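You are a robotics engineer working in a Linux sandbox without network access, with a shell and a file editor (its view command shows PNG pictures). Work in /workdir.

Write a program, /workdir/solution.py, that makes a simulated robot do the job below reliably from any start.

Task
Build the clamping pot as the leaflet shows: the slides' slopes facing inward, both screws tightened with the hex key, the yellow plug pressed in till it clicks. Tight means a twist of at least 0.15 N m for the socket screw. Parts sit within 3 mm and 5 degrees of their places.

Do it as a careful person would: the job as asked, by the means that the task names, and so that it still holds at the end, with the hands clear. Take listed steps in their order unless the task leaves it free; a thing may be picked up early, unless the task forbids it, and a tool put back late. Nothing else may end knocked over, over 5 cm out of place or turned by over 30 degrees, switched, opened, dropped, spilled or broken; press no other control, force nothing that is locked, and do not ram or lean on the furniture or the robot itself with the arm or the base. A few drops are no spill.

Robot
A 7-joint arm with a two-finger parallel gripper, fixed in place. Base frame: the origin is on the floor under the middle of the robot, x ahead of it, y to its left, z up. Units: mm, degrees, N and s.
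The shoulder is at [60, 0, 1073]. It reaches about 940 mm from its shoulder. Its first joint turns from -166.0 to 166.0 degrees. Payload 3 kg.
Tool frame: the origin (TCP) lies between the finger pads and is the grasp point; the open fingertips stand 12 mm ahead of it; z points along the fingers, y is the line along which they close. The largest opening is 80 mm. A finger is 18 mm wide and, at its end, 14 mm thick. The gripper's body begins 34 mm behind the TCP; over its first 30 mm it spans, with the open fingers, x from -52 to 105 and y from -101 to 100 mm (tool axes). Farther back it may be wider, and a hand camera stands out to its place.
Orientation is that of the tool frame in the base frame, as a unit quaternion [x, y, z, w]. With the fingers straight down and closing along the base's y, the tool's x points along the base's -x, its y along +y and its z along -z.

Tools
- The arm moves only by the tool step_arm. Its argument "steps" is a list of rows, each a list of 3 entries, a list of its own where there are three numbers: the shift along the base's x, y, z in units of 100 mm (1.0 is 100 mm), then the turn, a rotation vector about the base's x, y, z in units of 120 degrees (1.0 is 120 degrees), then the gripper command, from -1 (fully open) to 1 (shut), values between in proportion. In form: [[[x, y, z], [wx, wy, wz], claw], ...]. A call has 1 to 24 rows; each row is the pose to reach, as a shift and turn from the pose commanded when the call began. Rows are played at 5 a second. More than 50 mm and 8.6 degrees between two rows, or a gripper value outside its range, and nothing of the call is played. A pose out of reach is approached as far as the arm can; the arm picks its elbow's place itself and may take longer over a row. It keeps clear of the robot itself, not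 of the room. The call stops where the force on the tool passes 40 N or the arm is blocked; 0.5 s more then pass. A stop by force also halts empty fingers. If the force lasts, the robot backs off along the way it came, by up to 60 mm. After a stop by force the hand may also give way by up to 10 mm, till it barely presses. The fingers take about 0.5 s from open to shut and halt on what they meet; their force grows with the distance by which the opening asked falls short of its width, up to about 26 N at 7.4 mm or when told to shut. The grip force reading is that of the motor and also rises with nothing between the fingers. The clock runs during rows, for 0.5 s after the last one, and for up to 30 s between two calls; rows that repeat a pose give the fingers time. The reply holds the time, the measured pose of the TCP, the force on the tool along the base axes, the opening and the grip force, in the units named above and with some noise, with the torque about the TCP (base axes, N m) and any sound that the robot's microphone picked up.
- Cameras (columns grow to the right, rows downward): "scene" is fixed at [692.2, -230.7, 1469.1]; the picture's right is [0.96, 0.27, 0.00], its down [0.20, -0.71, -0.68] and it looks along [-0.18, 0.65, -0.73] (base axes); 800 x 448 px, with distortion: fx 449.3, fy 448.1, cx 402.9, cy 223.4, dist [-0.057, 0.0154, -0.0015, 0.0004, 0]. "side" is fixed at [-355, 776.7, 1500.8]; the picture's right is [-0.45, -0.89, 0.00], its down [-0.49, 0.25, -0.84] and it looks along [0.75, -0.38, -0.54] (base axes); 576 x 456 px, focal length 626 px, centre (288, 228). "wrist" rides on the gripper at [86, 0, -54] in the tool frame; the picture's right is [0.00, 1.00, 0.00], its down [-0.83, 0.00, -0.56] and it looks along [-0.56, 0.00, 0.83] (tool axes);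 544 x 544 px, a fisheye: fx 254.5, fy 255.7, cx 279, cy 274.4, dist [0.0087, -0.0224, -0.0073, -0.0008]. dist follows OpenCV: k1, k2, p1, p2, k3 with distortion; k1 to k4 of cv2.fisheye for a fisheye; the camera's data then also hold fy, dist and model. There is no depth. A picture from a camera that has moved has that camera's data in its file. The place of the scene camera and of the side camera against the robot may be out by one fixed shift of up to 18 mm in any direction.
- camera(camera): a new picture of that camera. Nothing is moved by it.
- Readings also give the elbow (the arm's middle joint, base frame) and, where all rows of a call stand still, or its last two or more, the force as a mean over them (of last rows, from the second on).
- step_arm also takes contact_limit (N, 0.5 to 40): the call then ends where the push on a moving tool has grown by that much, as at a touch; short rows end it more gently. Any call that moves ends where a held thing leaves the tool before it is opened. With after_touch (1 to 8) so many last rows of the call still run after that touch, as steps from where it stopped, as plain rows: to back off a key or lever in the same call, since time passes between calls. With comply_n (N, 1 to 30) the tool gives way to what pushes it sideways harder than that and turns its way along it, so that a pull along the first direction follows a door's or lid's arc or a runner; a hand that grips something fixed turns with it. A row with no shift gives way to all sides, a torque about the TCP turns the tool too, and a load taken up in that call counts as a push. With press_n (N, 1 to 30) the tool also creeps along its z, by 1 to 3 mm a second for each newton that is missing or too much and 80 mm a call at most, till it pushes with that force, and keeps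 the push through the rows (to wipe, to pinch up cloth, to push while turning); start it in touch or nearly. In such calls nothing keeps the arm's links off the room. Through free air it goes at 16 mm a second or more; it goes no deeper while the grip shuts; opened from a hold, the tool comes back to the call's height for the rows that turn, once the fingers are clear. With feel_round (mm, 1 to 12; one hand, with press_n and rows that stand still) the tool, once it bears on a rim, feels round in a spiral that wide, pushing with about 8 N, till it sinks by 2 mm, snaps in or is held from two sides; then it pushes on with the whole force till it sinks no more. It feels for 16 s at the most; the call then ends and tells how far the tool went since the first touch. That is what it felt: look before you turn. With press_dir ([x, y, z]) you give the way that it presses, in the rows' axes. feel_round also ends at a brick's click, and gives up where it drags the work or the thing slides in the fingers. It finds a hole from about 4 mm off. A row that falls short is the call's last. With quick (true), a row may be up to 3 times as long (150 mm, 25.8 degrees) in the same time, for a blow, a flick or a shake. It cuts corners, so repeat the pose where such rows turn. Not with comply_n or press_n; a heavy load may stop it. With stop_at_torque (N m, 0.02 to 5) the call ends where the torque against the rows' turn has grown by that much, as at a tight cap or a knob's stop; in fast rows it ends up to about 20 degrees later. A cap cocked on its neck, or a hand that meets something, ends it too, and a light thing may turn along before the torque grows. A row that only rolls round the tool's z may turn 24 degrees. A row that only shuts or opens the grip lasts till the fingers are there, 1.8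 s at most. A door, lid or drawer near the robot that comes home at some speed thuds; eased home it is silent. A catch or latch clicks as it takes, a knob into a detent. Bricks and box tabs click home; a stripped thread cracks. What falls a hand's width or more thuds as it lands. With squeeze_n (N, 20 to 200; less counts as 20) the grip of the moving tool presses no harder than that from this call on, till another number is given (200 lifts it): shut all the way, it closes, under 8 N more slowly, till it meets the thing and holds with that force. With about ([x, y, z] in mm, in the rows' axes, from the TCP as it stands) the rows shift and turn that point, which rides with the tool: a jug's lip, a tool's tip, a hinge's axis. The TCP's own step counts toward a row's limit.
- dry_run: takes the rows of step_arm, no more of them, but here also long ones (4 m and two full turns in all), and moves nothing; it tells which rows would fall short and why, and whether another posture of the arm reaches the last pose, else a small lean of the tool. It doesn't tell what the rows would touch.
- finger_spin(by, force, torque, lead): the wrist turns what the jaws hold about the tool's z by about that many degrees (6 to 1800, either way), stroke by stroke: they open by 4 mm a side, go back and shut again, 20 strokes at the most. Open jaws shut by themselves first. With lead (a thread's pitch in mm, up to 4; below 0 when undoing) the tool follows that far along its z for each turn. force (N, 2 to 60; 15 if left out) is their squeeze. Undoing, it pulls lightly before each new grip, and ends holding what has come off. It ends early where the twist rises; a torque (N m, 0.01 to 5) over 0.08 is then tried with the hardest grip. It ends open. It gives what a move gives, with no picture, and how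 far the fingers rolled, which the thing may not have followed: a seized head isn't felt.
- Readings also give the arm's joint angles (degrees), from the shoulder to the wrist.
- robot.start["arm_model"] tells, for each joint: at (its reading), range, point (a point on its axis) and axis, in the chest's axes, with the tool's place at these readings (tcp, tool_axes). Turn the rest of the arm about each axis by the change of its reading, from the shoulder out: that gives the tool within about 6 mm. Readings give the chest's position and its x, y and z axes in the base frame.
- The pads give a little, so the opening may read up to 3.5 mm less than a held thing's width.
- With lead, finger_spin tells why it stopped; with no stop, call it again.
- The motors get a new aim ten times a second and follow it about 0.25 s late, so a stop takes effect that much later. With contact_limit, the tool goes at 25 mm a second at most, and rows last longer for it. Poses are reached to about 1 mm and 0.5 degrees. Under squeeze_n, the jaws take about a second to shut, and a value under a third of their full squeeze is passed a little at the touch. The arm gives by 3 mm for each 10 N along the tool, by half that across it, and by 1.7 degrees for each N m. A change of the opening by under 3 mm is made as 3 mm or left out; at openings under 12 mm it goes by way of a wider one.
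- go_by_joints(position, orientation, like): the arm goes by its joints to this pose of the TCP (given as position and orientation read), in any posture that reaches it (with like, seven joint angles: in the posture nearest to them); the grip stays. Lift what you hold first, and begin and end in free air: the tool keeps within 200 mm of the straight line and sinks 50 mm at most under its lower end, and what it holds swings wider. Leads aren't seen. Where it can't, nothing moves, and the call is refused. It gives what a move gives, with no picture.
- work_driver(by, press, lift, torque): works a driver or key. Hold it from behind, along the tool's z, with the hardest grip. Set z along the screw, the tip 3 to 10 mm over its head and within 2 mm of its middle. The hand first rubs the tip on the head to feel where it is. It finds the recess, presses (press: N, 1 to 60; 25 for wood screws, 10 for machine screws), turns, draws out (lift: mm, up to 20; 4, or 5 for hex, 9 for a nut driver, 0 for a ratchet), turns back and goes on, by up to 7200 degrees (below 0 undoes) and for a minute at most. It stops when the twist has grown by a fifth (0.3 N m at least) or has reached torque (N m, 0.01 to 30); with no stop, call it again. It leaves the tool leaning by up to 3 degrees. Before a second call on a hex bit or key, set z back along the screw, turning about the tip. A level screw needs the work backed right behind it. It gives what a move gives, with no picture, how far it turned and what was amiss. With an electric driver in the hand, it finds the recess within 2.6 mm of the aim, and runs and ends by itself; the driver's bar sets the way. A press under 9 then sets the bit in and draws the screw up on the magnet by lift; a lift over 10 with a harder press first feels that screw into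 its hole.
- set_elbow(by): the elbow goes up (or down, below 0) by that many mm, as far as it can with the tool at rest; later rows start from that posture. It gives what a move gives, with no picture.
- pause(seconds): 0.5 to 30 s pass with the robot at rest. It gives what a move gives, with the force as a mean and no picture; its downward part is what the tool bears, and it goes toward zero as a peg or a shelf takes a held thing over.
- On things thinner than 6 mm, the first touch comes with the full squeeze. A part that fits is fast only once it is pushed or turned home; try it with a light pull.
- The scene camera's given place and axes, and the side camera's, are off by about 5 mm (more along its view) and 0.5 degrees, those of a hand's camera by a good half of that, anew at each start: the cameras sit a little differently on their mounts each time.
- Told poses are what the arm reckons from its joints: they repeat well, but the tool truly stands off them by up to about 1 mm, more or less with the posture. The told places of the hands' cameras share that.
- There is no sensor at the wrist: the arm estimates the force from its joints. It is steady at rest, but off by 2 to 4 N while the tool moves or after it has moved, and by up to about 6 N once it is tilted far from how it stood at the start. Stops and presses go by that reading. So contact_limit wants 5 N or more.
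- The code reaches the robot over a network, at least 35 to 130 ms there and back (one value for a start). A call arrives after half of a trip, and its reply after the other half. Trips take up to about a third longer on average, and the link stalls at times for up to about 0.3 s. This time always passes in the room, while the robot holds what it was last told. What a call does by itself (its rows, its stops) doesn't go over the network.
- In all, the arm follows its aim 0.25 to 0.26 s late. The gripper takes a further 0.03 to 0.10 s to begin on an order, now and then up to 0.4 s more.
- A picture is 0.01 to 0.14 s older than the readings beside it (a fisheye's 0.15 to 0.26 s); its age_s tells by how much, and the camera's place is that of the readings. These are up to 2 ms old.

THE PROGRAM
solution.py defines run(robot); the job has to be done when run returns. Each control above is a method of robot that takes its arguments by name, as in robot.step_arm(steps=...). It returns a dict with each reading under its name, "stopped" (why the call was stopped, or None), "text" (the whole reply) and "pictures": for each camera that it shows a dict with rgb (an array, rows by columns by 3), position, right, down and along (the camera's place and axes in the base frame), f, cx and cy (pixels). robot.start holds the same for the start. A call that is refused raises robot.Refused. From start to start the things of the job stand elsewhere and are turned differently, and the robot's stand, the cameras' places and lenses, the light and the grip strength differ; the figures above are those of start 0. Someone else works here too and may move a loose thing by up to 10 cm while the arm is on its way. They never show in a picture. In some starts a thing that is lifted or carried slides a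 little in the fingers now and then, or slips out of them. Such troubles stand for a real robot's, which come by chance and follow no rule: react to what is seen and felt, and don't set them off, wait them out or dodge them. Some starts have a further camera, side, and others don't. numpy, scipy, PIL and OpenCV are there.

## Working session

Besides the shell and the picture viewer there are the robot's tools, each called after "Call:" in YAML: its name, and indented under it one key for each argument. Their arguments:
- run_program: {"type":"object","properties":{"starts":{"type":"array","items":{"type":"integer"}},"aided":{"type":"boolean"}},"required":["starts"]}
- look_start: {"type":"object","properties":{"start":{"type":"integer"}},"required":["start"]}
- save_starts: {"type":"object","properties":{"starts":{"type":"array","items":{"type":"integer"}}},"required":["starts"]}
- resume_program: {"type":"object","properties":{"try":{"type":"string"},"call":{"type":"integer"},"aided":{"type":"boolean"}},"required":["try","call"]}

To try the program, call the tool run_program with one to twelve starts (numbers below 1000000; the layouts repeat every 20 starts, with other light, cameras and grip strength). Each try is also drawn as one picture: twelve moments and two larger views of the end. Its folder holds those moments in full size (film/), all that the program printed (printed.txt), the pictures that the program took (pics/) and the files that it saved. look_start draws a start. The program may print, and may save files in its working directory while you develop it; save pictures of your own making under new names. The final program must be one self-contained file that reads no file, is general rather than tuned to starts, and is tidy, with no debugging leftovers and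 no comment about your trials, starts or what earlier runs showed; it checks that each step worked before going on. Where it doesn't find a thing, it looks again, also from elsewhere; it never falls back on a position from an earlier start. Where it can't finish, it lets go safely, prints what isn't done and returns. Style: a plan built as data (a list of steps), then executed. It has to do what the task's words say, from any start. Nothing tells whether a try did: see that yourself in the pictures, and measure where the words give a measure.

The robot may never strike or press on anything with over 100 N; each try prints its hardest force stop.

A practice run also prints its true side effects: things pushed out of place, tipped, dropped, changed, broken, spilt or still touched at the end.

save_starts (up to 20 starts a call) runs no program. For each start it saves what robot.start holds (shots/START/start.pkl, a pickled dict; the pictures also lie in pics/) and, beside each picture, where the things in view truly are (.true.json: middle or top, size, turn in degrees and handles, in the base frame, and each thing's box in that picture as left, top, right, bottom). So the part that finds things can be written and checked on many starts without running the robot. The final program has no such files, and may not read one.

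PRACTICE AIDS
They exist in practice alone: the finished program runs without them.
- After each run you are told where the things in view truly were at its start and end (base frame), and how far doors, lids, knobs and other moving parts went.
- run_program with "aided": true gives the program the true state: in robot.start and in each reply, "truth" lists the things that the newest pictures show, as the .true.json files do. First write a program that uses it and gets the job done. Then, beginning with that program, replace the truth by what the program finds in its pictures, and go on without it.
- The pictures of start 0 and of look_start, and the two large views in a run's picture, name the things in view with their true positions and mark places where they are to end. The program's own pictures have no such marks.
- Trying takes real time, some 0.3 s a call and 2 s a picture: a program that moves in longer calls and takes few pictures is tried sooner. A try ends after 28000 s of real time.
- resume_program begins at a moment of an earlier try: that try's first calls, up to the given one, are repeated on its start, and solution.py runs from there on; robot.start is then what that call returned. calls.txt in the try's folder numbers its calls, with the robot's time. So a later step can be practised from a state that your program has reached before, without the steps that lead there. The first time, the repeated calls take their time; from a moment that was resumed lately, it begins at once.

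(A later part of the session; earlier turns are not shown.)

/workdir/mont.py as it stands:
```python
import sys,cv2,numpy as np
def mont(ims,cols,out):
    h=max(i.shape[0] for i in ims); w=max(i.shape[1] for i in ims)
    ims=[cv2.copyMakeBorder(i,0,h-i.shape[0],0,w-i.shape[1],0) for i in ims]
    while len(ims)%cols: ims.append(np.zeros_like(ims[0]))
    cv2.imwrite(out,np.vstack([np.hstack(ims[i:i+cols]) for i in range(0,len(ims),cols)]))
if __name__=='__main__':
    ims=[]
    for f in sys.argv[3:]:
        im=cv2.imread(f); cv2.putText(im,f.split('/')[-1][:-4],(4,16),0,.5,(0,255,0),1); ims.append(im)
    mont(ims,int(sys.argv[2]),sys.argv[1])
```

```bash
cd /workdir && cat src/10_geometry.py src/20_shapes.py
```

```text
"""Builds the clamping pot: finds the kit, fits its parts in the leaflet's order and checks each one.

Lengths are in mm and angles in degrees. A pose is a 4 x 4 matrix in the robot's base frame.
"""
import itertools
import re
from dataclasses import dataclass, field

import cv2
import numpy as np
from scipy import ndimage
from scipy.spatial import ConvexHull
from scipy.spatial.transform import Rotation

# ---------------------------------------------------------------- geometry

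X, Y, Z = np.eye(3)


def unit(v):
    return v / (np.linalg.norm(v, axis=-1, keepdims=True) + 1e-12)


def wrap(angle, period=360.0):
    return (angle + period / 2) % period - period / 2


def heading(v):
    return np.degrees(np.arctan2(v[1], v[0]))


def level(angle):
    """The level unit vector with this heading."""
    return np.array([np.cos(np.radians(angle)), np.sin(np.radians(angle)), 0.0])


def angle_between(a, b):
    return np.degrees(np.arccos(np.clip(unit(a) @ unit(b), -1, 1)))


def turn(vector):
    """The rotation matrix of a rotation vector."""
    return cv2.Rodrigues(np.radians(np.asarray(vector, float)))[0]


def turn_of(matrix):
    return Rotation.from_matrix(matrix[:3, :3]).as_rotvec(degrees=True)


def swing(a, b):
    """The shortest rotation that takes direction a to direction b."""
    axis = np.cross(a, b)
    if np.linalg.norm(axis) < 1e-9:
        axis = np.cross(a, X if abs(unit(a)[0]) < 0.9 else Y)
    return turn(unit(axis) * angle_between(a, b))


def pose_of(position=(0, 0, 0), rotation=None):
    pose = np.eye(4)
    pose[:3, 3] = position
    if rotation is not None:
        pose[:3, :3] = rotation
    return pose


def upright(position, yaw=0.0):
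    return pose_of(position, turn(Z * yaw))


def inverse(pose):
    return pose_of(-pose[:3, :3].T @ pose[:3, 3], pose[:3, :3].T)


def carry(pose, points):
    return np.asarray(points, float) @ pose[:3, :3].T + pose[:3, 3]


def shifted(pose, shift):
    return pose_of(pose[:3, 3] + shift, pose[:3, :3])


def nudged(pose, change):
    """The pose after a shift (change[:3]) and a turn about its own origin (change[3:])."""
    return pose_of(pose[:3, 3] + change[:3], turn(change[3:]) @ pose[:3, :3])


def change_between(start, end):
    return np.r_[end[:3, 3] - start[:3, 3], turn_of(end[:3, :3] @ start[:3, :3].T)]


def ring(radius, count, centre=(0, 0, 0)):
    angles = (np.arange(count) + 0.5) * 2 * np.pi / count
    return np.c_[np.cos(angles), np.sin(angles), 0 * angles] * radius + centre


def box(xs, ys, zs):
    return np.array(list(itertools.product(xs, ys, zs)), float)


def drum(radius, low, high, chamfer=0.0):
    rims = {(radius - chamfer, low), (radius, low + chamfer), (radius, high - chamfer), (radius - chamfer, high)}
    return np.vstack([ring(r, 16 if radius < 10 else 32, Z * z) for r, z in sorted(rims)])


def along(a, b, step):
    count = max(1, int(round(np.linalg.norm(b - a) / step)))
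    return a + (b - a) * ((np.arange(count) + 0.5) / count)[:, None]


class Solid:
    """A convex body."""

    def __init__(self, corners):
        hull = ConvexHull(corners)
        self.corners = hull.points[hull.vertices]
        self.triangles = hull.points[hull.simplices]
        self.planes, face = np.unique(hull.equations.round(5), axis=0, return_inverse=True)
        self.middle = (self.corners.min(0) + self.corners.max(0)) / 2
        self.radius = np.linalg.norm(self.corners - self.middle, axis=1).max()
        self.ridges = [(*hull.points[np.delete(hull.simplices[i], k)], (face.flat[i], face.flat[j]))
                       for (i, k), j in np.ndenumerate(hull.neighbors)
                       if i < j and hull.equations[i, :3] @ hull.equations[j, :3] < 0.9999]

    def gaps(self, points):
        """How far each point lies outside each face."""
        return points @ self.planes[:, :3].T + self.planes[:, 3]

    def hides(self, points, eye, margin):
        """Whether the body, grown by margin, stands between each point and the eye."""
        hidden = np.zeros(len(points), bool)
        beside = np.linalg.norm(self.middle - eye) ** 2 - (unit(points - eye) @ (self.middle - eye)) ** 2
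        near = beside < (self.radius + 2 * abs(margin)) ** 2
        if near.any():
            start = self.gaps(points[near]) - margin
            rate = self.gaps(eye) - margin - start + 1e-12
            crossing = -start / rate
            enters = np.where(rate < 0, crossing, 0).max(1, initial=0)
            hidden[near] = enters < np.where(rate > 0, crossing, 1).min(1, initial=1)
        return hidden

    def tops(self, pose, points):
        """The height of the body's top over each of the points, which lie at height 0; 0 where it is not there."""
        gaps, rate = self.gaps(carry(inverse(pose), points)), self.planes[:, :3] @ pose[2, :3] + 1e-9
        top = (-gaps[..., rate > 0] / rate[rate > 0]).min(-1)
        return top * (top >= (-gaps[..., rate < 0] / rate[rate < 0]).max(-1))

    def skin(self, step):
        """Points all over the surface, no more than about step apart."""
        points = []
        for a, b, c in self.triangles:
            count = int(max(np.linalg.norm(side) for side in (a - b, b - c, c - a)) / step * 1.5) + 1
            u, v = np.array([(i, j) for i in range(count + 1) for j in range(count + 1 - i)]).T[:, :, None] / count
            points.append(a + u * (b - a) + v * (c - a))
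        points = np.vstack([self.corners, *points])
        first = np.unique((points / step).round(), axis=0, return_index=True)[1]
        return np.vstack([self.corners, points[first]])


class Shape:
    """A rigid thing in its own axes: convex bodies, and the edges that a camera can see on it."""

    def __init__(self, step=2.0):
        self.step = step
        self.solids, self.outlines = [], []
        self.points, self.tangents = np.zeros((2, 0, 3))

    @property
    def corners(self):
        return np.vstack([solid.corners for solid in self.solids])

    def body(self, corners):
        self.solids.append(Solid(corners))
        return self

    def outlined(self, corners):
        """A body whose outline shows, wherever it is seen from."""
        solid = self.body(corners).solids[-1]
        samples = [(point, unit(b - a), faces) for a, b, faces in solid.ridges for point in along(a, b, self.step)]
        self.outlines.append((solid, *map(np.array, zip(*samples))))
        return self

    def line(self, a, b):
        a, b = np.array(a, float), np.array(b, float)
        points = along(a, b, self.step)
        return self.edge(points, np.tile(unit(b - a), (len(points), 1)))

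    def circle(self, radius, centre):
        points = ring(radius, max(16, int(2 * np.pi * radius / self.step)))
        return self.edge(points + centre, unit(np.cross(Z, points)))

    def edge(self, points, tangents):
        self.points, self.tangents = np.vstack([self.points, points]), np.vstack([self.tangents, tangents])
        return self

    def hides(self, pose, points, eye, margin):
        back = inverse(pose)
        points, eye = carry(back, points), carry(back, eye)
        return np.any([solid.hides(points, eye, margin) for solid in self.solids], axis=0)

    def edges_from(self, eye, outline_only=False):
        """Points and tangents of the edges that show from the eye. An outline runs with the body on its left."""
        points, tangents = ([], []) if outline_only else ([self.points], [self.tangents])
        for solid, spots, ways, faces in self.outlines:
            facing = solid.gaps(eye)[faces] > 0
            spots, ways = (array[facing[:, 0] != facing[:, 1]] for array in (spots, ways))
            points.append(spots)
            tangents.append(ways * np.sign((np.cross(spots - eye, ways) * (spots - solid.middle)).sum(1))[:, None])
        points, tangents = np.vstack(points), np.vstack(tangents)
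        shown = ~self.hides(np.eye(4), points, eye, -0.12)
        if outline_only:
            shown &= ~self.hides(np.eye(4), points + 60 * unit(points - eye), eye, -0.4)
        return points[shown], tangents[shown]


# ---------------------------------------------------------------- the things and their sizes

BENCH_GUESS = 740.0          # the height at which the first look for the kit is aimed
HOUSING_HEIGHT, TRAY_HEIGHT, MAT_HEIGHT = 44.5, 24.0, 12.0
HOLE = 32.5                  # the dowel and screw holes lie at (+-HOLE, +-HOLE)
DOWEL_HOLES = [(HOLE, HOLE), (-HOLE, -HOLE)]
SCREW_HOLES = [(HOLE, -HOLE), (-HOLE, HOLE)]
COVER_DISC, COVER_HEIGHT = 17.5, 31.5
TRAY_HOLES = [(-52, -69), (-12, -69), (-52, -112.5), (-12, -112.5)]
PLUG_POCKET, KEY_HOLDER = (48, -112), (48, -58)
LEAFLET_UP = turn(X * -30) @ Z
LEAFLET_PICTURES = [(-94.6, 34.5, 52), (105.7, 26, 52)]      # the middles of the two blue covers in its lowest row


def housing_shape():
    """Its origin is the middle of its top face."""
    shape = Shape(2.5).body(drum(65, -HOUSING_HEIGHT, 0)).circle(65, (0, 0, 0))
    shape.body(box((-85, 85), (-75, 75), (-HOUSING_HEIGHT, 12 - HOUSING_HEIGHT)))
    for quarter in range(4):
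        arm = turn(Z * 90 * quarter)
        for a, b in (((17, 8.2), (58, 8.2)), ((17, -8.2), (58, -8.2)), ((59.45, -7), (59.45, 7))):
            shape.line(arm @ (*a, 0), arm @ (*b, 0))
    for hole in DOWEL_HOLES:
        shape.circle(7.5, (*hole, 0))
    return shape


def slab_shape(width, length, height):
    """Its origin is the middle of its top face."""
    shape = Shape(6).body(box((-width / 2, width / 2), (-length / 2, length / 2), (-height, 0)))
    for side in (-0.5, 0.5):
        shape.line((side * width, 7 - length / 2, 0), (side * width, length / 2 - 7, 0))
        shape.line((7 - width / 2, side * length, 0), (width / 2 - 7, side * length, 0))
    return shape


def tray_shape():
    shape = slab_shape(160, 280, TRAY_HEIGHT).body(drum(8, 0, 24) + (*KEY_HOLDER, 0))
    for hole in TRAY_HOLES:
        shape.circle(4.5, (*hole, 0))
    return shape


def leaflet_shape():
    """Its origin is the middle of its foot, and it leans back toward y."""
    face = np.array([X * x + LEAFLET_UP * up for x in (-212, 212) for up in (0, 308)])
    shape = Shape(8).body(np.vstack([face, face[1::2] * (1, 1, 0)]))
    for a, b in ((0, 1), (0, 2), (2, 3)):
        shape.line(face[a], face[b])
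    return shape


def cover_shape():
    """Its origin is the middle of its underside."""
    shape = Shape(2.5).outlined(drum(65, 0, COVER_DISC)).outlined(drum(27, COVER_DISC, COVER_HEIGHT))
    for hole in DOWEL_HOLES:
        shape.circle(7.5, (*hole, COVER_DISC))
    for hole in SCREW_HOLES:
        shape.circle(4.5, (*hole, COVER_DISC))
    return shape.circle(15.25, (0, 0, COVER_HEIGHT)).circle(27, (0, 0, COVER_HEIGHT))


def slide_shape():
    """Its origin is the middle of its box, and its slope looks along -x."""
    profile = ((11, -8), (11, 8), (-1, 8), (-11, -2), (-11, -8))
    shape = Shape(1.5).outlined([(x, y, z) for x, z in profile for y in (-8, 8)])
    for a, b, _ in shape.solids[0].ridges:
        shape.line(a, b)
    return shape


def key_shape():
    """Its origin is its tip, and its handle lies along x."""
    handle = [box((-x, x), (-y, y), (97 - z, 97 + z)) for x, y, z in ((38, 5, 5), (34, 9, 6), (34, 6, 9))]
    return Shape(2.0).outlined(np.vstack(handle)).outlined(drum(6.5, 76, 89))


def hand_shape(opening):
    """The two fingers and the hand's body, in the tool's axes."""
    shape = Shape()
    for side in (1, -1):
        def at(xs, ys, zs):
            return box(xs, side * (opening / 2 + np.array(ys)), zs)
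        shape.body(at((-9, 9), (0, 14), (-6, 12)))
        shape.body(np.vstack([at((-9, 9), (8, 14), (-6,)), at((-10.5, 10.5), (14, 26.5), (-22,)),
                              at((-10.5, 10.5), (3, 26.5), (-34,))]))
    return shape.body(np.vstack([box((-21, 21), (-102, 102), (-100, -34)), box((-30, 30), (-35, 35), (-100,))]))


HOUSING, TRAY, MAT = housing_shape(), tray_shape(), slab_shape(130, 205, MAT_HEIGHT)
LEAFLET, COVER, SLIDE, KEY = leaflet_shape(), cover_shape(), slide_shape(), key_shape()
BUSH = Shape(1.5).outlined(drum(14.7, 0, 30, 1.0)).circle(10.2, (0, 0, 30))
SPRING = Shape(1.5).outlined(drum(8, -10.2, 10.2, 1.0))
PIN = Shape(1.0).outlined(drum(4, 0, 30, 1.4))
SCREW = Shape(1.0).outlined(drum(4, 0, 26, 1.0)).outlined(drum(6.5, 25, 33, 0.5))
PLUG = Shape(2.0).outlined(drum(15, 0, 9, 1.0)).outlined(drum(19.3, 8.5, 19, 1.2))
KEY_SHAFT = Shape(1.5).outlined(drum(3.2, 0, 76, 0.5))


@dataclass(eq=False)
class Kind:
    name: str
    shape: Shape
    colour: str = None
    count: int = 1
    rests: list = ()        # the ways it can lie: which of its directions points down, and after what turn it looks the same
    nests: list = ()        # its poses in the tray's holes
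    crisp: bool = True      # whether it has sharp edges to fit, or only a coloured outline

    def __post_init__(self):
        corners = self.shape.corners
        self.middle = (corners.min(0) + corners.max(0)) / 2
        self.radius = np.linalg.norm(corners - self.middle, axis=1).max()

    def resting(self, down, place=(0, 0, 0), yaw=0.0):
        """Its pose when it lies with that direction down and its middle over the place."""
        rotation = turn(Z * yaw) @ swing(np.array(down, float), -Z)
        lowest = (self.shape.corners @ rotation[2]).min()
        return pose_of(place - (rotation @ self.middle) * (1, 1, 0) - Z * lowest, rotation)


@dataclass(eq=False)
class Thing:
    kind: Kind
    pose: np.ndarray

    @property
    def shape(self):
        return self.kind.shape

    @property
    def middle(self):
        return carry(self.pose, self.kind.middle)


STANDING = ((0, 0, -1), 0)
KINDS = {kind.name: kind for kind in (
    Kind("housing", HOUSING), Kind("tray", TRAY), Kind("mat", MAT), Kind("leaflet", LEAFLET),
    Kind("cover", COVER, "blue", 1, [((0, 0, -1), 180)]),
    Kind("key", KEY, "orange", 1, [], [upright((*KEY_HOLDER, -18), yaw) for yaw in range(0, 180, 15)], crisp=False),
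    Kind("plug", PLUG, "yellow", 1, [STANDING], [upright((*PLUG_POCKET, -7))], crisp=False),
    Kind("bush", BUSH, "black", 1, [STANDING, (X, 180)]),
    Kind("slide", SLIDE, "yellow", 4, [(down, 360) for down in (-Z, Y, -Y, X, Z, Z - X)]),
    Kind("spring", SPRING, "red", 4, [(X, 180), STANDING], crisp=False),
    Kind("screw", SCREW, "black", 2, [((1, 0, -0.14), 360), (Z, 0)], [upright((*hole, -18)) for hole in TRAY_HOLES[:2]]),
    Kind("pin", PIN, None, 2, [STANDING, (X, 180)], [upright((*hole, -18)) for hole in TRAY_HOLES[2:]]),
)}
```

```bash
cd /workdir && cat src/30_vision.py src/40_arm.py
```

```text
# ---------------------------------------------------------------- pictures

class View:
    """One picture with its camera. For the wrist camera, mount is the camera's pose in the tool's axes."""

    def __init__(self, picture, tool=None, opening=80.0, mount=None):
        self.image = picture["rgb"].astype(np.float32)
        self.smooth = cv2.GaussianBlur(self.image, (0, 0), 0.7)
        self.focal = np.array([picture["f"], picture.get("fy", picture["f"])])
        self.centre = np.array([picture["cx"], picture["cy"]])
        self.fisheye = picture.get("model") == "fisheye"
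        self.dist = np.array(picture.get("dist", np.zeros(5)), float)
        axes = np.array([picture["right"], picture["down"], picture["along"]], float).T
        self.told = pose_of(picture["position"], Rotation.from_matrix(axes).as_matrix())
        self.tool, self.opening = tool, opening
        self.pose = self.told if mount is None else tool @ mount
        self.masks = {}

    @property
    def eye(self):
        return self.pose[:3, 3]

    def lens(self, points):
        """Pixels of points given in the camera's axes."""
        k = self.dist
        if self.fisheye:
            radius = np.hypot(points[..., 0], points[..., 1]) + 1e-9
            angle = np.minimum(np.arctan2(radius, points[..., 2]), 1.3)
            bent = angle * (1 + np.polyval([*k[3::-1], 0], angle ** 2))
            return points[..., :2] * (bent / radius)[..., None] * self.focal + self.centre
        x, y = np.moveaxis(points[..., :2] / np.maximum(points[..., 2:], 1e-3), -1, 0)
        r2 = x * x + y * y
        gain = 1 + np.polyval([k[4], k[1], k[0], 0], np.minimum(r2, 2))
        return np.stack([x * gain + 2 * k[2] * x * y + k[3] * (r2 + 2 * x * x),
                         y * gain + k[2] * (r2 + 2 * y * y) + 2 * k[3] * x * y], -1) * self.focal + self.centre

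    def project(self, points):
        return self.lens((points - self.eye) @ self.pose[:3, :3])

    def within(self, pixels, border=8):
        size = np.array(self.image.shape[1::-1])
        inside = ((pixels > border) & (pixels < size - 1 - border)).all(-1)
        return inside & (np.linalg.norm(pixels - self.centre, axis=-1) < size[0] / 2 - border) if self.fisheye else inside

    def shows(self, points, things=(), margin=1.0):
        """Whether each point is in the picture and not behind the hand or one of the things."""
        shown = self.within(self.project(points))
        if self.tool is not None:
            back = inverse(self.tool)
            local, eye = carry(back, points), carry(back, self.eye)
            for solid in hand(self.opening).solids:
                shown &= ~solid.hides(local, eye, min(margin, 1.0))
        for thing in things:
            shown &= ~thing.shape.hides(thing.pose, points, self.eye, margin)
        return shown

    def sample(self, image, points):
        return sample(image, self.project(points))

    def mask(self, colour):
        """How much each pixel has of that colour, from 0 to 1."""
        if colour not in self.masks:
            self.masks[colour] = np.clip(COLOURS[colour](*self.balanced()), 0, 1).astype(np.float32)
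        return self.masks[colour]

    def balanced(self):
        """Red, green and blue, scaled so that the picture's light grey parts are about 1."""
        if "balanced" not in self.masks:
            pixels = self.smooth[::4, ::4].reshape(-1, 3)
            grey = pixels[(np.ptp(pixels, axis=1) < 0.2 * pixels.max(1)) & (pixels.min(1) > 25)]
            cast = np.median(grey / grey.mean(1, keepdims=True), axis=0)
            white = cast * np.percentile(grey.mean(1), 65)
            self.masks["balanced"] = np.moveaxis(self.smooth / white.astype(np.float32), -1, 0)
        return self.masks["balanced"]


def ramp(value, low, high):
    return np.clip((value - low) / (high - low), 0, 1)


def against_ground(light):
    """The brightness as a share of what it would be without small dark things."""
    return (light + 0.03) / (cv2.morphologyEx(light, cv2.MORPH_CLOSE, np.ones((71, 71))) + 0.03)


COLOURS = {
    "yellow": lambda r, g, b: ramp((np.minimum(r, g) - b) / (g + 0.12), 0.24, 0.44) * ramp(g / (r + 0.01), 0.5, 0.6),
    "red": lambda r, g, b: ramp((r - np.maximum(g, b)) / (r + 0.12), 0.25, 0.45) * ramp((g - b) / (r + 0.12), 0.2, 0.1),
    "orange": lambda r, g, b: ramp((r - g) / (r + 0.12), 0.3, 0.45) * ramp((g - b) / (r + 0.12), 0.06, 0.14),
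    "blue": lambda r, g, b: ramp((b - r) / (b + 0.12), 0.2, 0.45) * ramp((b - g) / (b + 0.12), 0.05, 0.2),
    "green": lambda r, g, b: ramp((g - (r + b) / 2) / (g + 0.12), 0.05, 0.25) * ramp((g - r) / (g + 0.12), 0.02, 0.12),
    "cream": lambda r, g, b: ramp((r - b) / (r + 0.12), 0.05, 0.11) * ramp((r - b) / (r + 0.12), 0.45, 0.35),
    "dark": lambda r, g, b: ramp(np.maximum(np.maximum(r, g), b), 0.75, 0.55),
    "black": lambda r, g, b: ramp(against_ground(np.maximum(np.maximum(r, g), b)), 0.62, 0.38),
}
HANDS = {}


def hand(opening):
    key = round(2 * opening) / 2
    if key not in HANDS:
        HANDS[key] = hand_shape(key)
    return HANDS[key]


def sample(image, pixels):
    """The image's values at any array of pixels."""
    flat = np.clip(pixels, -9, 9999).reshape(-1, 2).astype(np.float32)
    rows = np.pad(flat, ((0, 1024 - len(flat) % 1024), (0, 0))).reshape(-1, 1024, 2)
    values = cv2.remap(image, rows, None, cv2.INTER_LINEAR).reshape(-1, *image.shape[2:])
    return values[:len(flat)].reshape(*pixels.shape[:-1], *image.shape[2:])


def grid(centre, reach, step):
    """A level square of points around centre, indexed [y, x]."""
    offsets = np.arange(-reach, reach + step / 2, step)
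    xs, ys = np.meshgrid(offsets, offsets)
    return np.stack([xs, ys, 0 * xs], -1) + centre


def peaks(score, least, spacing):
    """Indices of the local maxima above least, the highest first."""
    found = []
    tops = np.argwhere((score == ndimage.maximum_filter(score, 3)) & (score > least))
    for index in sorted(tops, key=lambda i: -score[tuple(i)]):
        if all(np.hypot(*(index - other)) > spacing for other in found):
            found.append(index)
    return [tuple(index) for index in found]


# ---------------------------------------------------------------- fitting shapes to edges

@dataclass
class Edges:
    """Points of a shape's edges, and the lines in one picture on which they were found."""
    points: np.ndarray
    pixels: np.ndarray
    normals: np.ndarray
    weights: np.ndarray

    def misses(self, view, in_camera):
        return ((view.lens(carry(in_camera, self.points)) - self.pixels) * self.normals).sum(1)

    def slopes(self, view, in_camera, changed):
        """The misses, and how they grow toward each of the slightly changed poses."""
        misses = self.misses(view, in_camera)
        return misses, np.array([self.misses(view, pose) - misses for pose in changed]).T

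    def trust(self, misses, window):
        return self.weights / (1 + (misses / max(0.5, window / 4)) ** 2) ** 2


def find_edges(view, shape, pose, window, things=(), colour=None):
    """Looks up to window pixels to both sides of each edge of the shape for a step in the picture.

    With a colour, it looks along the outline for the place where that colour ends.
    """
    points, tangents = shape.edges_from(carry(inverse(pose), view.eye), colour is not None)
    shown = view.shows(carry(pose, points), things)
    points, tangents = points[shown], tangents[shown]
    pixels = view.project(carry(pose, points))
    forward = unit(view.project(carry(pose, points + 0.1 * tangents)) - pixels)
    normals = forward[:, ::-1] * (-1, 1)
    offsets = np.arange(-window - 1.5, window + 1.6, 0.5)
    lines = pixels[:, None] + offsets[:, None] * normals[:, None]
    image = view.smooth if colour is None else view.mask(colour)
    profile = sample(image, np.array([lines + side * forward[:, None] for side in (-1, 0, 1)])).mean(0)
    rise = profile[:, 2:] - profile[:, :-2]
    if colour is None:
        grey = rise.mean(2, keepdims=True)
        steep = np.sqrt(grey[..., 0] ** 2 + 2 * ((rise - grey) ** 2).sum(2))
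    else:
        steep = np.maximum(-25 * rise, 0)
    crest = (steep[:, 1:-1] >= steep[:, :-2]) & (steep[:, 1:-1] > steep[:, 2:])
    offsets = offsets[2:-2]
    best = np.argmax(crest * np.sqrt(steep[:, 1:-1]) * np.exp(-0.7 * (offsets / window) ** 2), axis=1)
    rows = np.arange(len(points))
    before, top, after = (steep[rows, best + i] for i in range(3))
    found = offsets[best] + 0.25 * (before - after) / np.minimum(before - 2 * top + after, -1e-6)
    weights = crest[rows, best] * ramp(top, 1.2, 5)
    return Edges(points, pixels + normals * np.clip(found, -99, 99)[:, None], normals, weights)


EDGE_NOISE = 0.7     # pixels
PROBES = 0.01 * np.eye(6)


def fit(shape, pose, views, spread, windows=(5, 3, 2, 1.5), things=(), axes=None, colour=None):
    """Moves the shape onto the edges in the views. Returns its pose and the share of edges that agree.

    spread tells how far the pose may be out, along and about the given axes (the base's by default).
    """
    basis = np.kron(np.eye(2), np.eye(3) if axes is None else axes)
    stiffness = basis @ np.diag(1 / np.square(spread)) @ basis.T
    guess, agree = pose, np.zeros(1)
    for window in windows:
        found = [(view, find_edges(view, shape, pose, window, things, colour)) for view in views]
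        for _ in range(3):
            matrix, pull, agree = stiffness.copy(), stiffness @ change_between(pose, guess), []
            changed = [nudged(pose, probe) for probe in PROBES]
            for view, edges in found:
                back = inverse(view.pose)
                misses, slopes = edges.slopes(view, back @ pose, [back @ other for other in changed])
                weighted = slopes.T * edges.trust(misses, window) / (0.01 * EDGE_NOISE ** 2)
                matrix += weighted @ slopes / 0.01
                pull -= weighted @ misses
                agree.append(edges.weights * np.exp(-0.5 * (misses / 0.8) ** 2))
            pose = nudged(pose, np.linalg.solve(matrix, pull))
    agree = np.concatenate(agree)
    return pose, agree.sum() / max(len(agree), 12)


def calibrate(views, sightings, mount):
    """Finds the wrist camera's true mount together with the housing's pose, from views all round it.

    sightings holds the housing's pose as each view alone gives it. Every view may also be a little
    out by itself, as the arm's reckoning is.
    """
    housing = sightings[0]
    spread = np.r_[5, 5, 5, 0.5, 0.5, 0.5, 20, 20, 20, 0.02, 0.02, 20, np.tile([0.3] * 3 + [0.06] * 3, len(views))]
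    state = np.zeros(len(spread))

    def in_camera(view, own):
        return inverse(nudged(view.tool @ nudged(mount, own[:6]), own[12:])) @ nudged(housing, own[6:12])

    found = [find_edges(view, HOUSING, sighting, 1.5) for view, sighting in zip(views, sightings)]
    for window in (200, 100, 20, 8, 4, 2, 2, 2):
        matrix, pull, agree = np.diag(1 / spread ** 2), -state / spread ** 2, []
        for i, (view, edges) in enumerate(zip(views, found)):
            slot = np.r_[:12, 12 + 6 * i:18 + 6 * i]
            changed = [in_camera(view, state[slot] + probe) for probe in 0.01 * np.eye(18)]
            misses, slopes = edges.slopes(view, in_camera(view, state[slot]), changed)
            weighted = slopes.T * edges.trust(misses, window) / (0.01 * EDGE_NOISE ** 2)
            matrix[np.ix_(slot, slot)] += weighted @ slopes / 0.01
            pull[slot] -= weighted @ misses
            agree.append(np.mean(edges.weights * np.exp(-0.5 * (misses / 0.8) ** 2)))
        state += np.linalg.solve(matrix, pull)
    return nudged(mount, state[:6]), nudged(housing, state[6:12]), min(agree)


# ---------------------------------------------------------------- the arm

DOWN = np.diag([-1.0, 1.0, -1.0])
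SHOULDER = np.array([60.0, 0.0, 1073.0])
GIVE = np.array([0.15, 0.15, 0.3])      # mm for each newton
YAW_RANGE = (-105.0, 195.0)      # of the tool, against the direction in which the arm points


def tool_turn(yaw, tilt=0.0, roll=0.0):
    """Fingers down, the camera looking along yaw. A positive tilt lifts the camera's side."""
    return turn(Z * yaw) @ turn(Y * tilt) @ turn(X * roll) @ DOWN


def lean_and_yaw(pose):
    """The tool's lean off the vertical (a rotation vector), and its yaw as the wrist joint has to count it."""
    lean = swing(-Z, pose[:3, 2])
    bearing = heading(pose[:3, 3] - 210 * pose[:3, 2] - SHOULDER)
    yaw = heading((lean.T @ pose[:3, :3] @ DOWN)[:, 0])
    return turn_of(lean), bearing + 45 + wrap(yaw - bearing - 45), bearing


def strain(pose):
    """Roughly how far the pose lies beyond what the arm reaches with ease; below zero it is within."""
    _, yaw, bearing = lean_and_yaw(pose)
    wrist = pose[:3, 3] - 210 * pose[:3, 2] - SHOULDER
    ahead = wrist @ pose[:3, 2]
    stretch = np.hypot(np.sqrt(max(wrist @ wrist - ahead ** 2, 0)) - 88, ahead)
    return max(stretch - 708, 330 - stretch, YAW_RANGE[0] - yaw + bearing, yaw - bearing - YAW_RANGE[1])


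def between(start, end, step=45.0):
    """Poses from start (left out) to end, turning the way round that the wrist allows."""
    (lean0, yaw0, _), (lean1, yaw1, _) = lean_and_yaw(start), lean_and_yaw(end)
    shift = end[:3, 3] - start[:3, 3]
    count = int(np.ceil(max(1e-3, np.linalg.norm(shift) / step, (np.linalg.norm(lean1 - lean0) + abs(yaw1 - yaw0)) / 8)))
    return [pose_of(start[:3, 3] + share * shift,
                    turn(lean0 + share * (lean1 - lean0)) @ tool_turn(yaw0 + share * (yaw1 - yaw0)))
            for share in np.arange(1, count + 1) / count]


class Arm:
    """Drives the robot to absolute poses and keeps its last readings."""

    def __init__(self, robot):
        self.robot = robot
        self.read(robot.start)
        self.aim, self.adrift = self.pose, True
        self.claw = float(np.clip(1 - self.opening / 40, -1, 1))
        self.mount = inverse(self.pose) @ View(robot.start["pictures"]["wrist"]).told

    def read(self, reply):
        self.reply, self.text, self.stopped = reply, reply["text"], reply["stopped"]
        self.pose = pose_of(reply["position"], Rotation.from_quat(reply["orientation"]).as_matrix())
        self.opening, self.force = reply["gripper_width"], np.array(reply["force"], float)

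    def rows(self, poses):
        changes = [change_between(self.aim, pose) for pose in poses]
        return [[(change[:3] / 100).tolist(), (change[3:] / 120).tolist(), self.claw] for change in changes]

    def play(self, poses, **options):
        """Goes through the poses. Returns whether it came to the last one without a stop."""
        for first in range(0, len(poses), 20):
            batch = poses[first:first + 20]
            self.read(self.robot.step_arm(steps=self.rows(batch), **options))
            if self.stopped or "out of reach" in self.text or "press_n" in options:
                self.lose_aim()
                return False
            self.aim = batch[-1]
            at_rest = len(batch) > 1 and batch[-2] is batch[-1] and np.linalg.norm(self.force) < 5
            if at_rest and self.adrift and np.linalg.norm(self.pose[:3, 3] - self.aim[:3, 3]) > 0.8:
                self.aim = self.pose
            self.adrift &= not at_rest
        return True

    def lose_aim(self):
        """After a call that ends by itself, the aim is only known from where the tool is and how hard it presses."""
        self.aim, self.adrift = shifted(self.pose, -GIVE * self.force * (np.linalg.norm(self.force) > 4)), True

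    def move(self, *poses, step=45.0, settle=1, **options):
        path = [self.aim]
        for pose in poses:
            path += between(path[-1], pose, step)
        return self.play(path[1:] + path[-1:] * settle, **options)

    def grip(self, opening, **options):
        self.claw = float(np.clip(1 - opening / 40, -1, 1))
        self.play([self.aim] * 2, **options)

    def look(self):
        return View(self.robot.camera(camera="wrist")["pictures"]["wrist"], self.pose, self.opening, self.mount)

    def pose_to_see(self, target, yaw, tilt, distance):
        """The tool pose that has the target in the middle of the wrist picture."""
        rotation = tool_turn(yaw, tilt)
        return pose_of(target - rotation @ carry(self.mount, Z * distance), rotation)
```

```bash
cd /workdir && cat src/50_find.py lib.py det.py dims.py show.py
```

```text
# ---------------------------------------------------------------- finding the kit

def disc(radius):
    size = int(np.ceil(radius))
    kernel = (np.hypot(*np.mgrid[-size:size + 1, -size:size + 1]) <= radius).astype(np.float32)
    return kernel / kernel.sum()


def spot(image, inner, outer):
    """How much more of the image lies within inner cells of each cell than in the ring out to outer."""
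    within, all_of = (cv2.filter2D(image.astype(np.float32), -1, disc(r)) for r in (inner, outer))
    return within - (all_of * outer ** 2 - within * inner ** 2) / (outer ** 2 - inner ** 2)


def kit_guesses(views):
    """Places to look for the housing: it stands between the blue cover and the red springs."""
    points = grid(np.array([0, 0, BENCH_GUESS + 30]), 1000, 4)
    guesses = []
    for view in views:
        shown = view.within(view.project(points), 1)
        blue, red = (view.sample(view.mask(colour), points) * shown for colour in ("blue", "red"))
        round_blue = spot(blue, 16.5, 25)
        springs = cv2.filter2D(np.minimum(np.maximum(spot(red, 2.5, 6), 0), red), -1, disc(24))
        for index in peaks(round_blue, 0.4, 20)[:3]:
            apart = np.linalg.norm(points - points[index], axis=-1)
            beside = springs * (apart > 280) * (apart < 480)
            middle = points[beside >= 0.9 * beside.max()].mean(0) if beside.max() > 0.005 else points[index]
            guesses.append((round_blue[index] + min(20 * beside.max(), 0.5), (points[index] + middle) / 2))
    return [place for _, place in sorted(guesses, key=lambda guess: -guess[0])]


def ring_pairs(view, centre, reach):
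    """Poses of the things that have two green rings on a diagonal, as the housing and the cover do."""
    points = grid(centre, reach, 1.0)
    green = view.sample(view.mask("green"), points) * view.within(view.project(points))
    score = spot(green, 8.5, 14)
    rings = [(score[index], points[index]) for index in peaks(score, 0.04, 10)[:12]]
    pairs = [(min(s, t), upright((a + b) / 2, heading(b - a) - 45)) for (s, a), (t, b) in itertools.combinations(rings, 2)
             if abs(np.linalg.norm(b - a) / np.hypot(2 * HOLE, 2 * HOLE) - 1) < 0.15]
    return [pose for _, pose in sorted(pairs, key=lambda pair: -pair[0])]


def find_housing(view, centre, reach, yaw=None):
    """The housing's pose from one view; of its two like headings, the one nearer to yaw."""
    for pose in ring_pairs(view, centre, reach):
        if view.sample(view.mask("blue"), carry(pose, ring(50, 24))).mean() < 0.2:
            if yaw is not None and abs(wrap(heading(pose[:, 0]) - yaw)) > 90:
                pose = pose @ upright((0, 0, 0), 180)
            pose, agree = fit(HOUSING, pose, [view], [5, 5, 15, 0.3, 0.3, 4], (8, 6, 4, 3, 2, 1.5))
            if agree > 0.5:
                return pose
    return None


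def votes(views, points, measure, things=()):
    """The mean of what measure(view) gives at each point of a grid, over the views that show that point."""
    total, count = np.zeros((2, *points.shape[:2]), np.float32)
    for view in views:
        coarse = points[1::3, 1::3]
        shown = view.shows(coarse.reshape(-1, 3), things, -1).reshape(coarse.shape[:2])
        if shown.any():
            shown = cv2.resize(shown.astype(np.float32), points.shape[1::-1])
            weight = shown / (((points - view.eye) ** 2).sum(-1) + 150 ** 2) * 300 ** 2
            total += weight * measure(view)
            count += weight
    return total / (count + 0.3)


def find_slab(kind, colour, views, housing, known):
    """The pose of the tray or the mat, by the colour just inside its rim against that just outside."""
    half, height = kind.shape.solids[0].corners[:, :2].max(0), -kind.shape.corners[:, 2].min()
    points = grid(housing[:3, 3] + Z * (height - HOUSING_HEIGHT), 520, 4)
    seen = votes(views, points, lambda view: view.sample(view.mask(colour), points), known)
    seen *= heights(known, points * (1, 1, 0)) == 0
    guesses = []
    for yaw in range(0, 180, 5):
        outside = (abs(grid(np.zeros(3), 180, 4) @ turn(Z * yaw))[..., :2] - half).max(-1)
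        inner, outer = (outside > -16) & (outside <= 0), (outside > 4) & (outside < 20)
        score = cv2.filter2D(seen, -1, (inner / inner.sum() - outer / outer.sum()).astype(np.float32))
        guesses.append((score.max(), upright(points.reshape(-1, 3)[score.argmax()], yaw)))
    score, pose = max(guesses, key=lambda guess: guess[0])
    fits = [fit(kind.shape, pose @ upright((0, 0, 0), flip), views, [6, 6, 1, 0.1, 0.1, 3], (7, 5, 3, 2), known)
            for flip in (0, 180)]
    pose, agree = max(fits, key=lambda found: found[1])
    return Thing(kind, pose) if score > 0.3 and agree > 0.3 else None


def find_leaflet(views, housing):
    """The leaflet's pose, from the two blue pictures in its lowest row."""
    points = grid(housing[:3, 3] + Z * (LEAFLET_PICTURES[0][2] - HOUSING_HEIGHT), 440, 3)
    blue = votes(views, points, lambda view: view.sample(view.mask("blue"), points))
    score = spot(blue, 8, 16)
    found = []
    for first, second in itertools.permutations([points[index] for index in peaks(score, 0.15, 20)[:5]], 2):
        span = np.subtract(*LEAFLET_PICTURES[::-1])
        pose = upright(first, heading(second - first) - heading(span)) @ pose_of(-np.array(LEAFLET_PICTURES[0]))
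        if abs(np.linalg.norm(second - first) - np.linalg.norm(span)) < 20 and carry(inverse(pose), housing[:3, 3])[1] < 0:
            found.append(fit(LEAFLET, pose, views, [8, 8, 0.5, 0.1, 0.1, 3], (10, 7, 4, 2)))
    pose, agree = max(found, key=lambda pair: pair[1], default=(None, 0))
    return Thing(KINDS["leaflet"], pose) if agree > 0.25 else None


def heights(things, points):
    """The height of the highest of the things over each point of a level grid at height 0; 0 where there is none."""
    tops = np.zeros(points.shape[:2])
    for thing in things:
        for solid in thing.shape.solids:
            corners = carry(thing.pose, solid.corners)
            columns, rows = (slice(*np.searchsorted(line, (ends.min(), ends.max())))
                             for line, ends in ((points[0, :, 0], corners[:, 0]), (points[:, 0, 1], corners[:, 1])))
            if tops[rows, columns].size:
                tops[rows, columns] = np.maximum(tops[rows, columns], solid.tops(thing.pose, points[rows, columns]))
    return tops


# ---------------------------------------------------------------- finding the parts

def bar_at(view, points):
    """How much a standing pin, with its middle at each of the points, would explain in the view."""
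    grey = np.log(view.smooth.mean(2) + 12)
    across = unit(np.cross(points - view.eye, Z))
    pixels = view.project(points)
    side, up = view.project(points + across) - pixels, view.project(points + Z) - pixels
    steps = []
    for height in (-9, -3, 3, 9):
        outer, left, right, other = (sample(grey, pixels + height * up + offset * side) for offset in (-5.7, -2.7, 2.7, 5.7))
        steps.append([left - outer, right - other, outer - other])
    left, right, ground = abs(np.mean(steps, axis=0))
    return np.clip((np.minimum(left, right) + 0.5 * np.minimum(np.maximum(left, right), 0.2) - 0.5 * ground) / 0.22, 0, 1)


def likely_places(kind, views, centre, reach, supports):
    """Points on the bench or on a support over which a part of that kind may lie, the likeliest first."""
    step = 4 if kind.radius > 22 else 2 if kind.colour else 1.5
    points = grid(np.r_[centre[:2], 0], reach, step)
    points[..., 2] = heights(supports, points)
    middles = points + Z * carry(kind.resting(kind.rests[0][0]), kind.middle)[2]
    if kind.colour is None:
        score = cv2.blur(votes(views, middles, lambda view: bar_at(view, middles), supports), (2, 2))
    else:
        seen = votes(views, middles, lambda view: view.sample(view.mask(kind.colour), middles), supports)
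        score = spot(seen, 0.55 * kind.radius / step, 1.25 * kind.radius / step)
    return [points[index] for index in peaks(score, 0.15, 0.8 * kind.radius / step)]


def fill(kind, poses, view):
    """For each pose, how much more of the kind's colour lies inside its outline than just outside."""
    size = int(1.6 * kind.radius * view.focal[0] / np.linalg.norm(poses[0][:3, 3] - view.eye)) + 5
    corner = view.project(carry(poses[0], kind.middle)) - size
    colour = sample(view.mask(kind.colour), corner + np.dstack(np.mgrid[:2 * size, :2 * size][::-1]))
    scores = []
    for pose in poses:
        inside = np.zeros(colour.shape, np.uint8)
        for solid in kind.shape.solids:
            pixels = (view.project(carry(pose, solid.corners)) - corner) * 16
            cv2.fillConvexPoly(inside, cv2.convexHull(pixels.astype(np.int32)), 1, shift=4)
        outside = cv2.dilate(inside, np.ones((7, 7))) - inside
        scores.append(cv2.mean(colour, inside)[0] - cv2.mean(colour, outside)[0])
    return np.array(scores)


def best_views(views, point, things, count=4):
    """The nearest views that show the point, from different directions."""
    chosen = []
    for view in sorted(views, key=lambda view: np.linalg.norm(view.eye - point)):
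        if len(chosen) < count and view.shows(point + ring(3, 4), things, -1).all() \
                and all(angle_between(view.eye - point, other.eye - point) > 10 for other in chosen):
            chosen.append(view)
    return chosen


def settle(kind, pose, views, things, tilt=0.7):
    """Fits a part that is near that pose. Returns its pose and a score from 0 to 1."""
    spread = [3, 3, 1.5 * tilt, tilt, tilt, 10]
    shift = pose_of(kind.middle)
    if kind.colour:
        pose, agree = fit(kind.shape, pose, views, spread, (7, 4, 2.5), things, colour=kind.colour)
    if kind.crisp:
        pose, agree = fit(kind.shape, pose, views, spread, (2, 1.5) if kind.colour else (4, 2.5, 1.5), things)
    if kind.colour:
        agree *= np.sqrt(max(np.mean([fill(kind, [pose], view)[0] for view in views]), 0))
    return pose, agree


def identify(kind, poses, views, things):
    """Of these poses, the one that best explains the views, fitted; with its score."""
    views = best_views(views, carry(poses[0], kind.middle) + Z * 0.3 * kind.radius, things)
    if len(views) < 2:
        return None, 0
    if kind.colour:
        scores = np.mean([fill(kind, poses, view) for view in views], axis=0)
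        if scores.max() < 0.25:
            return None, 0
        ranked, poses = [poses[i] for i in np.argsort(-scores)], []
        for pose in ranked:
            if len(poses) < (8 if kind.name == "slide" else 2) \
                    and all(np.linalg.norm(change_between(pose, other)[3:]) > 25 for other in poses):
                poses.append(pose)
    return max((settle(kind, pose, views, things) for pose in poses), key=lambda found: found[1])


def detect(kind, views, centre, reach, supports, others):
    """The parts of that kind within reach of the centre, with their scores, the best first."""
    trays = [thing for thing in supports if thing.kind.name == "tray"]
    nests = [tray.pose @ nest for tray in trays for nest in kind.nests]
    guesses = [list(group) for _, group in itertools.groupby(nests, key=lambda pose: tuple(pose[:3, 3].round()))
               ] if nests else []
    guesses = [poses for poses in guesses if np.abs(poses[0][:2, 3] - centre[:2]).max() < reach]
    for place in likely_places(kind, views, centre, reach, supports)[:3 * kind.count + 3] if kind.rests else []:
        guesses.append([kind.resting(down, place, yaw) for down, period in kind.rests[:None if kind.colour else 1]
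                        for yaw in range(0, period or 1, 15)])
    found = [identify(kind, poses, views, supports + others) for poses in guesses]
    return sorted([(score, Thing(kind, pose)) for pose, score in found if score > 0.2], key=lambda pair: -pair[0])
import glob,pickle,json,sys,time
for _f in sorted(glob.glob('/workdir/src/*.py')): exec(compile(open(_f).read(),_f,'exec'))
np.set_printoptions(precision=2,suppress=True,linewidth=200)
sys.path.insert(0,'/workdir')
from mont import mont
def draw(view,items,scale=2,crop=None,gain=1.4,things=(),outline=False):
    im=cv2.resize(np.clip(view.image[...,::-1]*gain,0,255).astype(np.uint8),None,fx=scale,fy=scale,interpolation=cv2.INTER_CUBIC)
    for shape,pose in items:
        P,_=shape.edges_from(carry(inverse(pose),view.eye),outline)
        P=carry(pose,P)
        P=P[view.shows(P,things)]
        for u in (view.project(P)+.5)*scale-.5: cv2.circle(im,(int(round(u[0])),int(round(u[1]))),1 if scale>1.2 else 0,(255,0,255),-1)
    if crop is not None:
        c=(view.project(np.array(crop[0],float))*scale).astype(int); r=int(crop[1]*scale)
        im=cv2.copyMakeBorder(im,r,r,r,r,0)[max(c[1],0):c[1]+2*r,max(c[0],0):c[0]+2*r]
    return np.ascontiguousarray(im)
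TRUTHS={int(k):v for k,v in json.load(open('/workdir/truths.json')).items()}
def true(s,name): return [t for t in TRUTHS[s%20] if name in t['name']]
def load(s):
    d=pickle.load(open(glob.glob(f'/workdir/runs/00[56]_start{s}/views.pkl')[0],'rb'))
    return [View(v['pic'],v['tool'],v['w'],d['mount']) for v in d['views']],d
def runviews(run):
    d=pickle.load(open(glob.glob(f'/workdir/runs/{run}*/views.pkl')[0],'rb'))
    V=[View(v['pic'],v['tool'],v['w'],d['mount']) for v in d['views']]
    for v,e in zip(V,d['views']): v.tag=e['tag']
    return V,d
def tcpcrop(v,size=320,r=95,items=(),z=8): return cv2.resize(draw(v,items,scale=4,crop=(carry(v.tool,Z*z),r),gain=1.4),(size,size),interpolation=cv2.INTER_AREA)
exec(open('/workdir/dims.py').read())
def kit(s):
    V,d=load(s); H=d['housing']; hs=Thing(KINDS['housing'],H)
    leaf=find_leaflet(V,H); known=[hs]+([leaf] if leaf else [])
    tray=find_slab(KINDS['tray'],'cream',V,H,known); mat=find_slab(KINDS['mat'],'dark',V,H,known)
    bench=Thing(Kind('bench',Shape().body(box((-2000,2000),(-2000,2000),(-30,0)))),pose_of(Z*(H[2,3]-HOUSING_HEIGHT)))
    return V,H,hs,leaf,tray,mat,bench
exec(open('/workdir/lib.py').read())
def tune(make,params,pose,views,spread,steps=(1,0.5,0.25),free=None,colour=None):
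    params=dict(params)
    def sc(p,pose): return fit(make(**p),pose,views,spread,(3,2,1.5),colour=colour)
    pose,_=fit(make(**params),pose,views,spread,(6,5,3,2,1.5),colour=colour); pose,best=sc(params,pose)
    for st in steps:
        for rep in range(2):
            for k in free or params:
                for d in (st,-st):
                    while True:
                        p=dict(params); p[k]+=d; q,a=sc(p,pose)
                        if a>best+1e-3: params,pose,best=p,q,a
                        else: break
    print(params,round(best,3),pose[:3,3],round(heading(pose[:,0]),1)); return params,pose
def near(V,c,n=6): return sorted([v for v in V if v.shows(c[None])[0] and np.linalg.norm(v.project(c)-v.centre)<230],key=lambda v:np.linalg.norm(v.eye-c))[:n]
def crop(v,items,c,size,n=320):
    r=size*255/np.linalg.norm(v.eye-c); return cv2.resize(draw(v,items,scale=n/2/r,crop=(c,r),gain=1.5),(n,n))
exec(open('/workdir/lib.py').read())
V,d=runviews(sys.argv[1]); tags=sys.argv[2].split(',')
V=[v for v in V if v.tag in tags]; n=int(sys.argv[3]) if len(sys.argv)>3 else 4
r=int(sys.argv[4]) if len(sys.argv)>4 else 95
mont([tcpcrop(v,1500//n,r,z=20) for v in V],n,'/tmp/a.png')
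```

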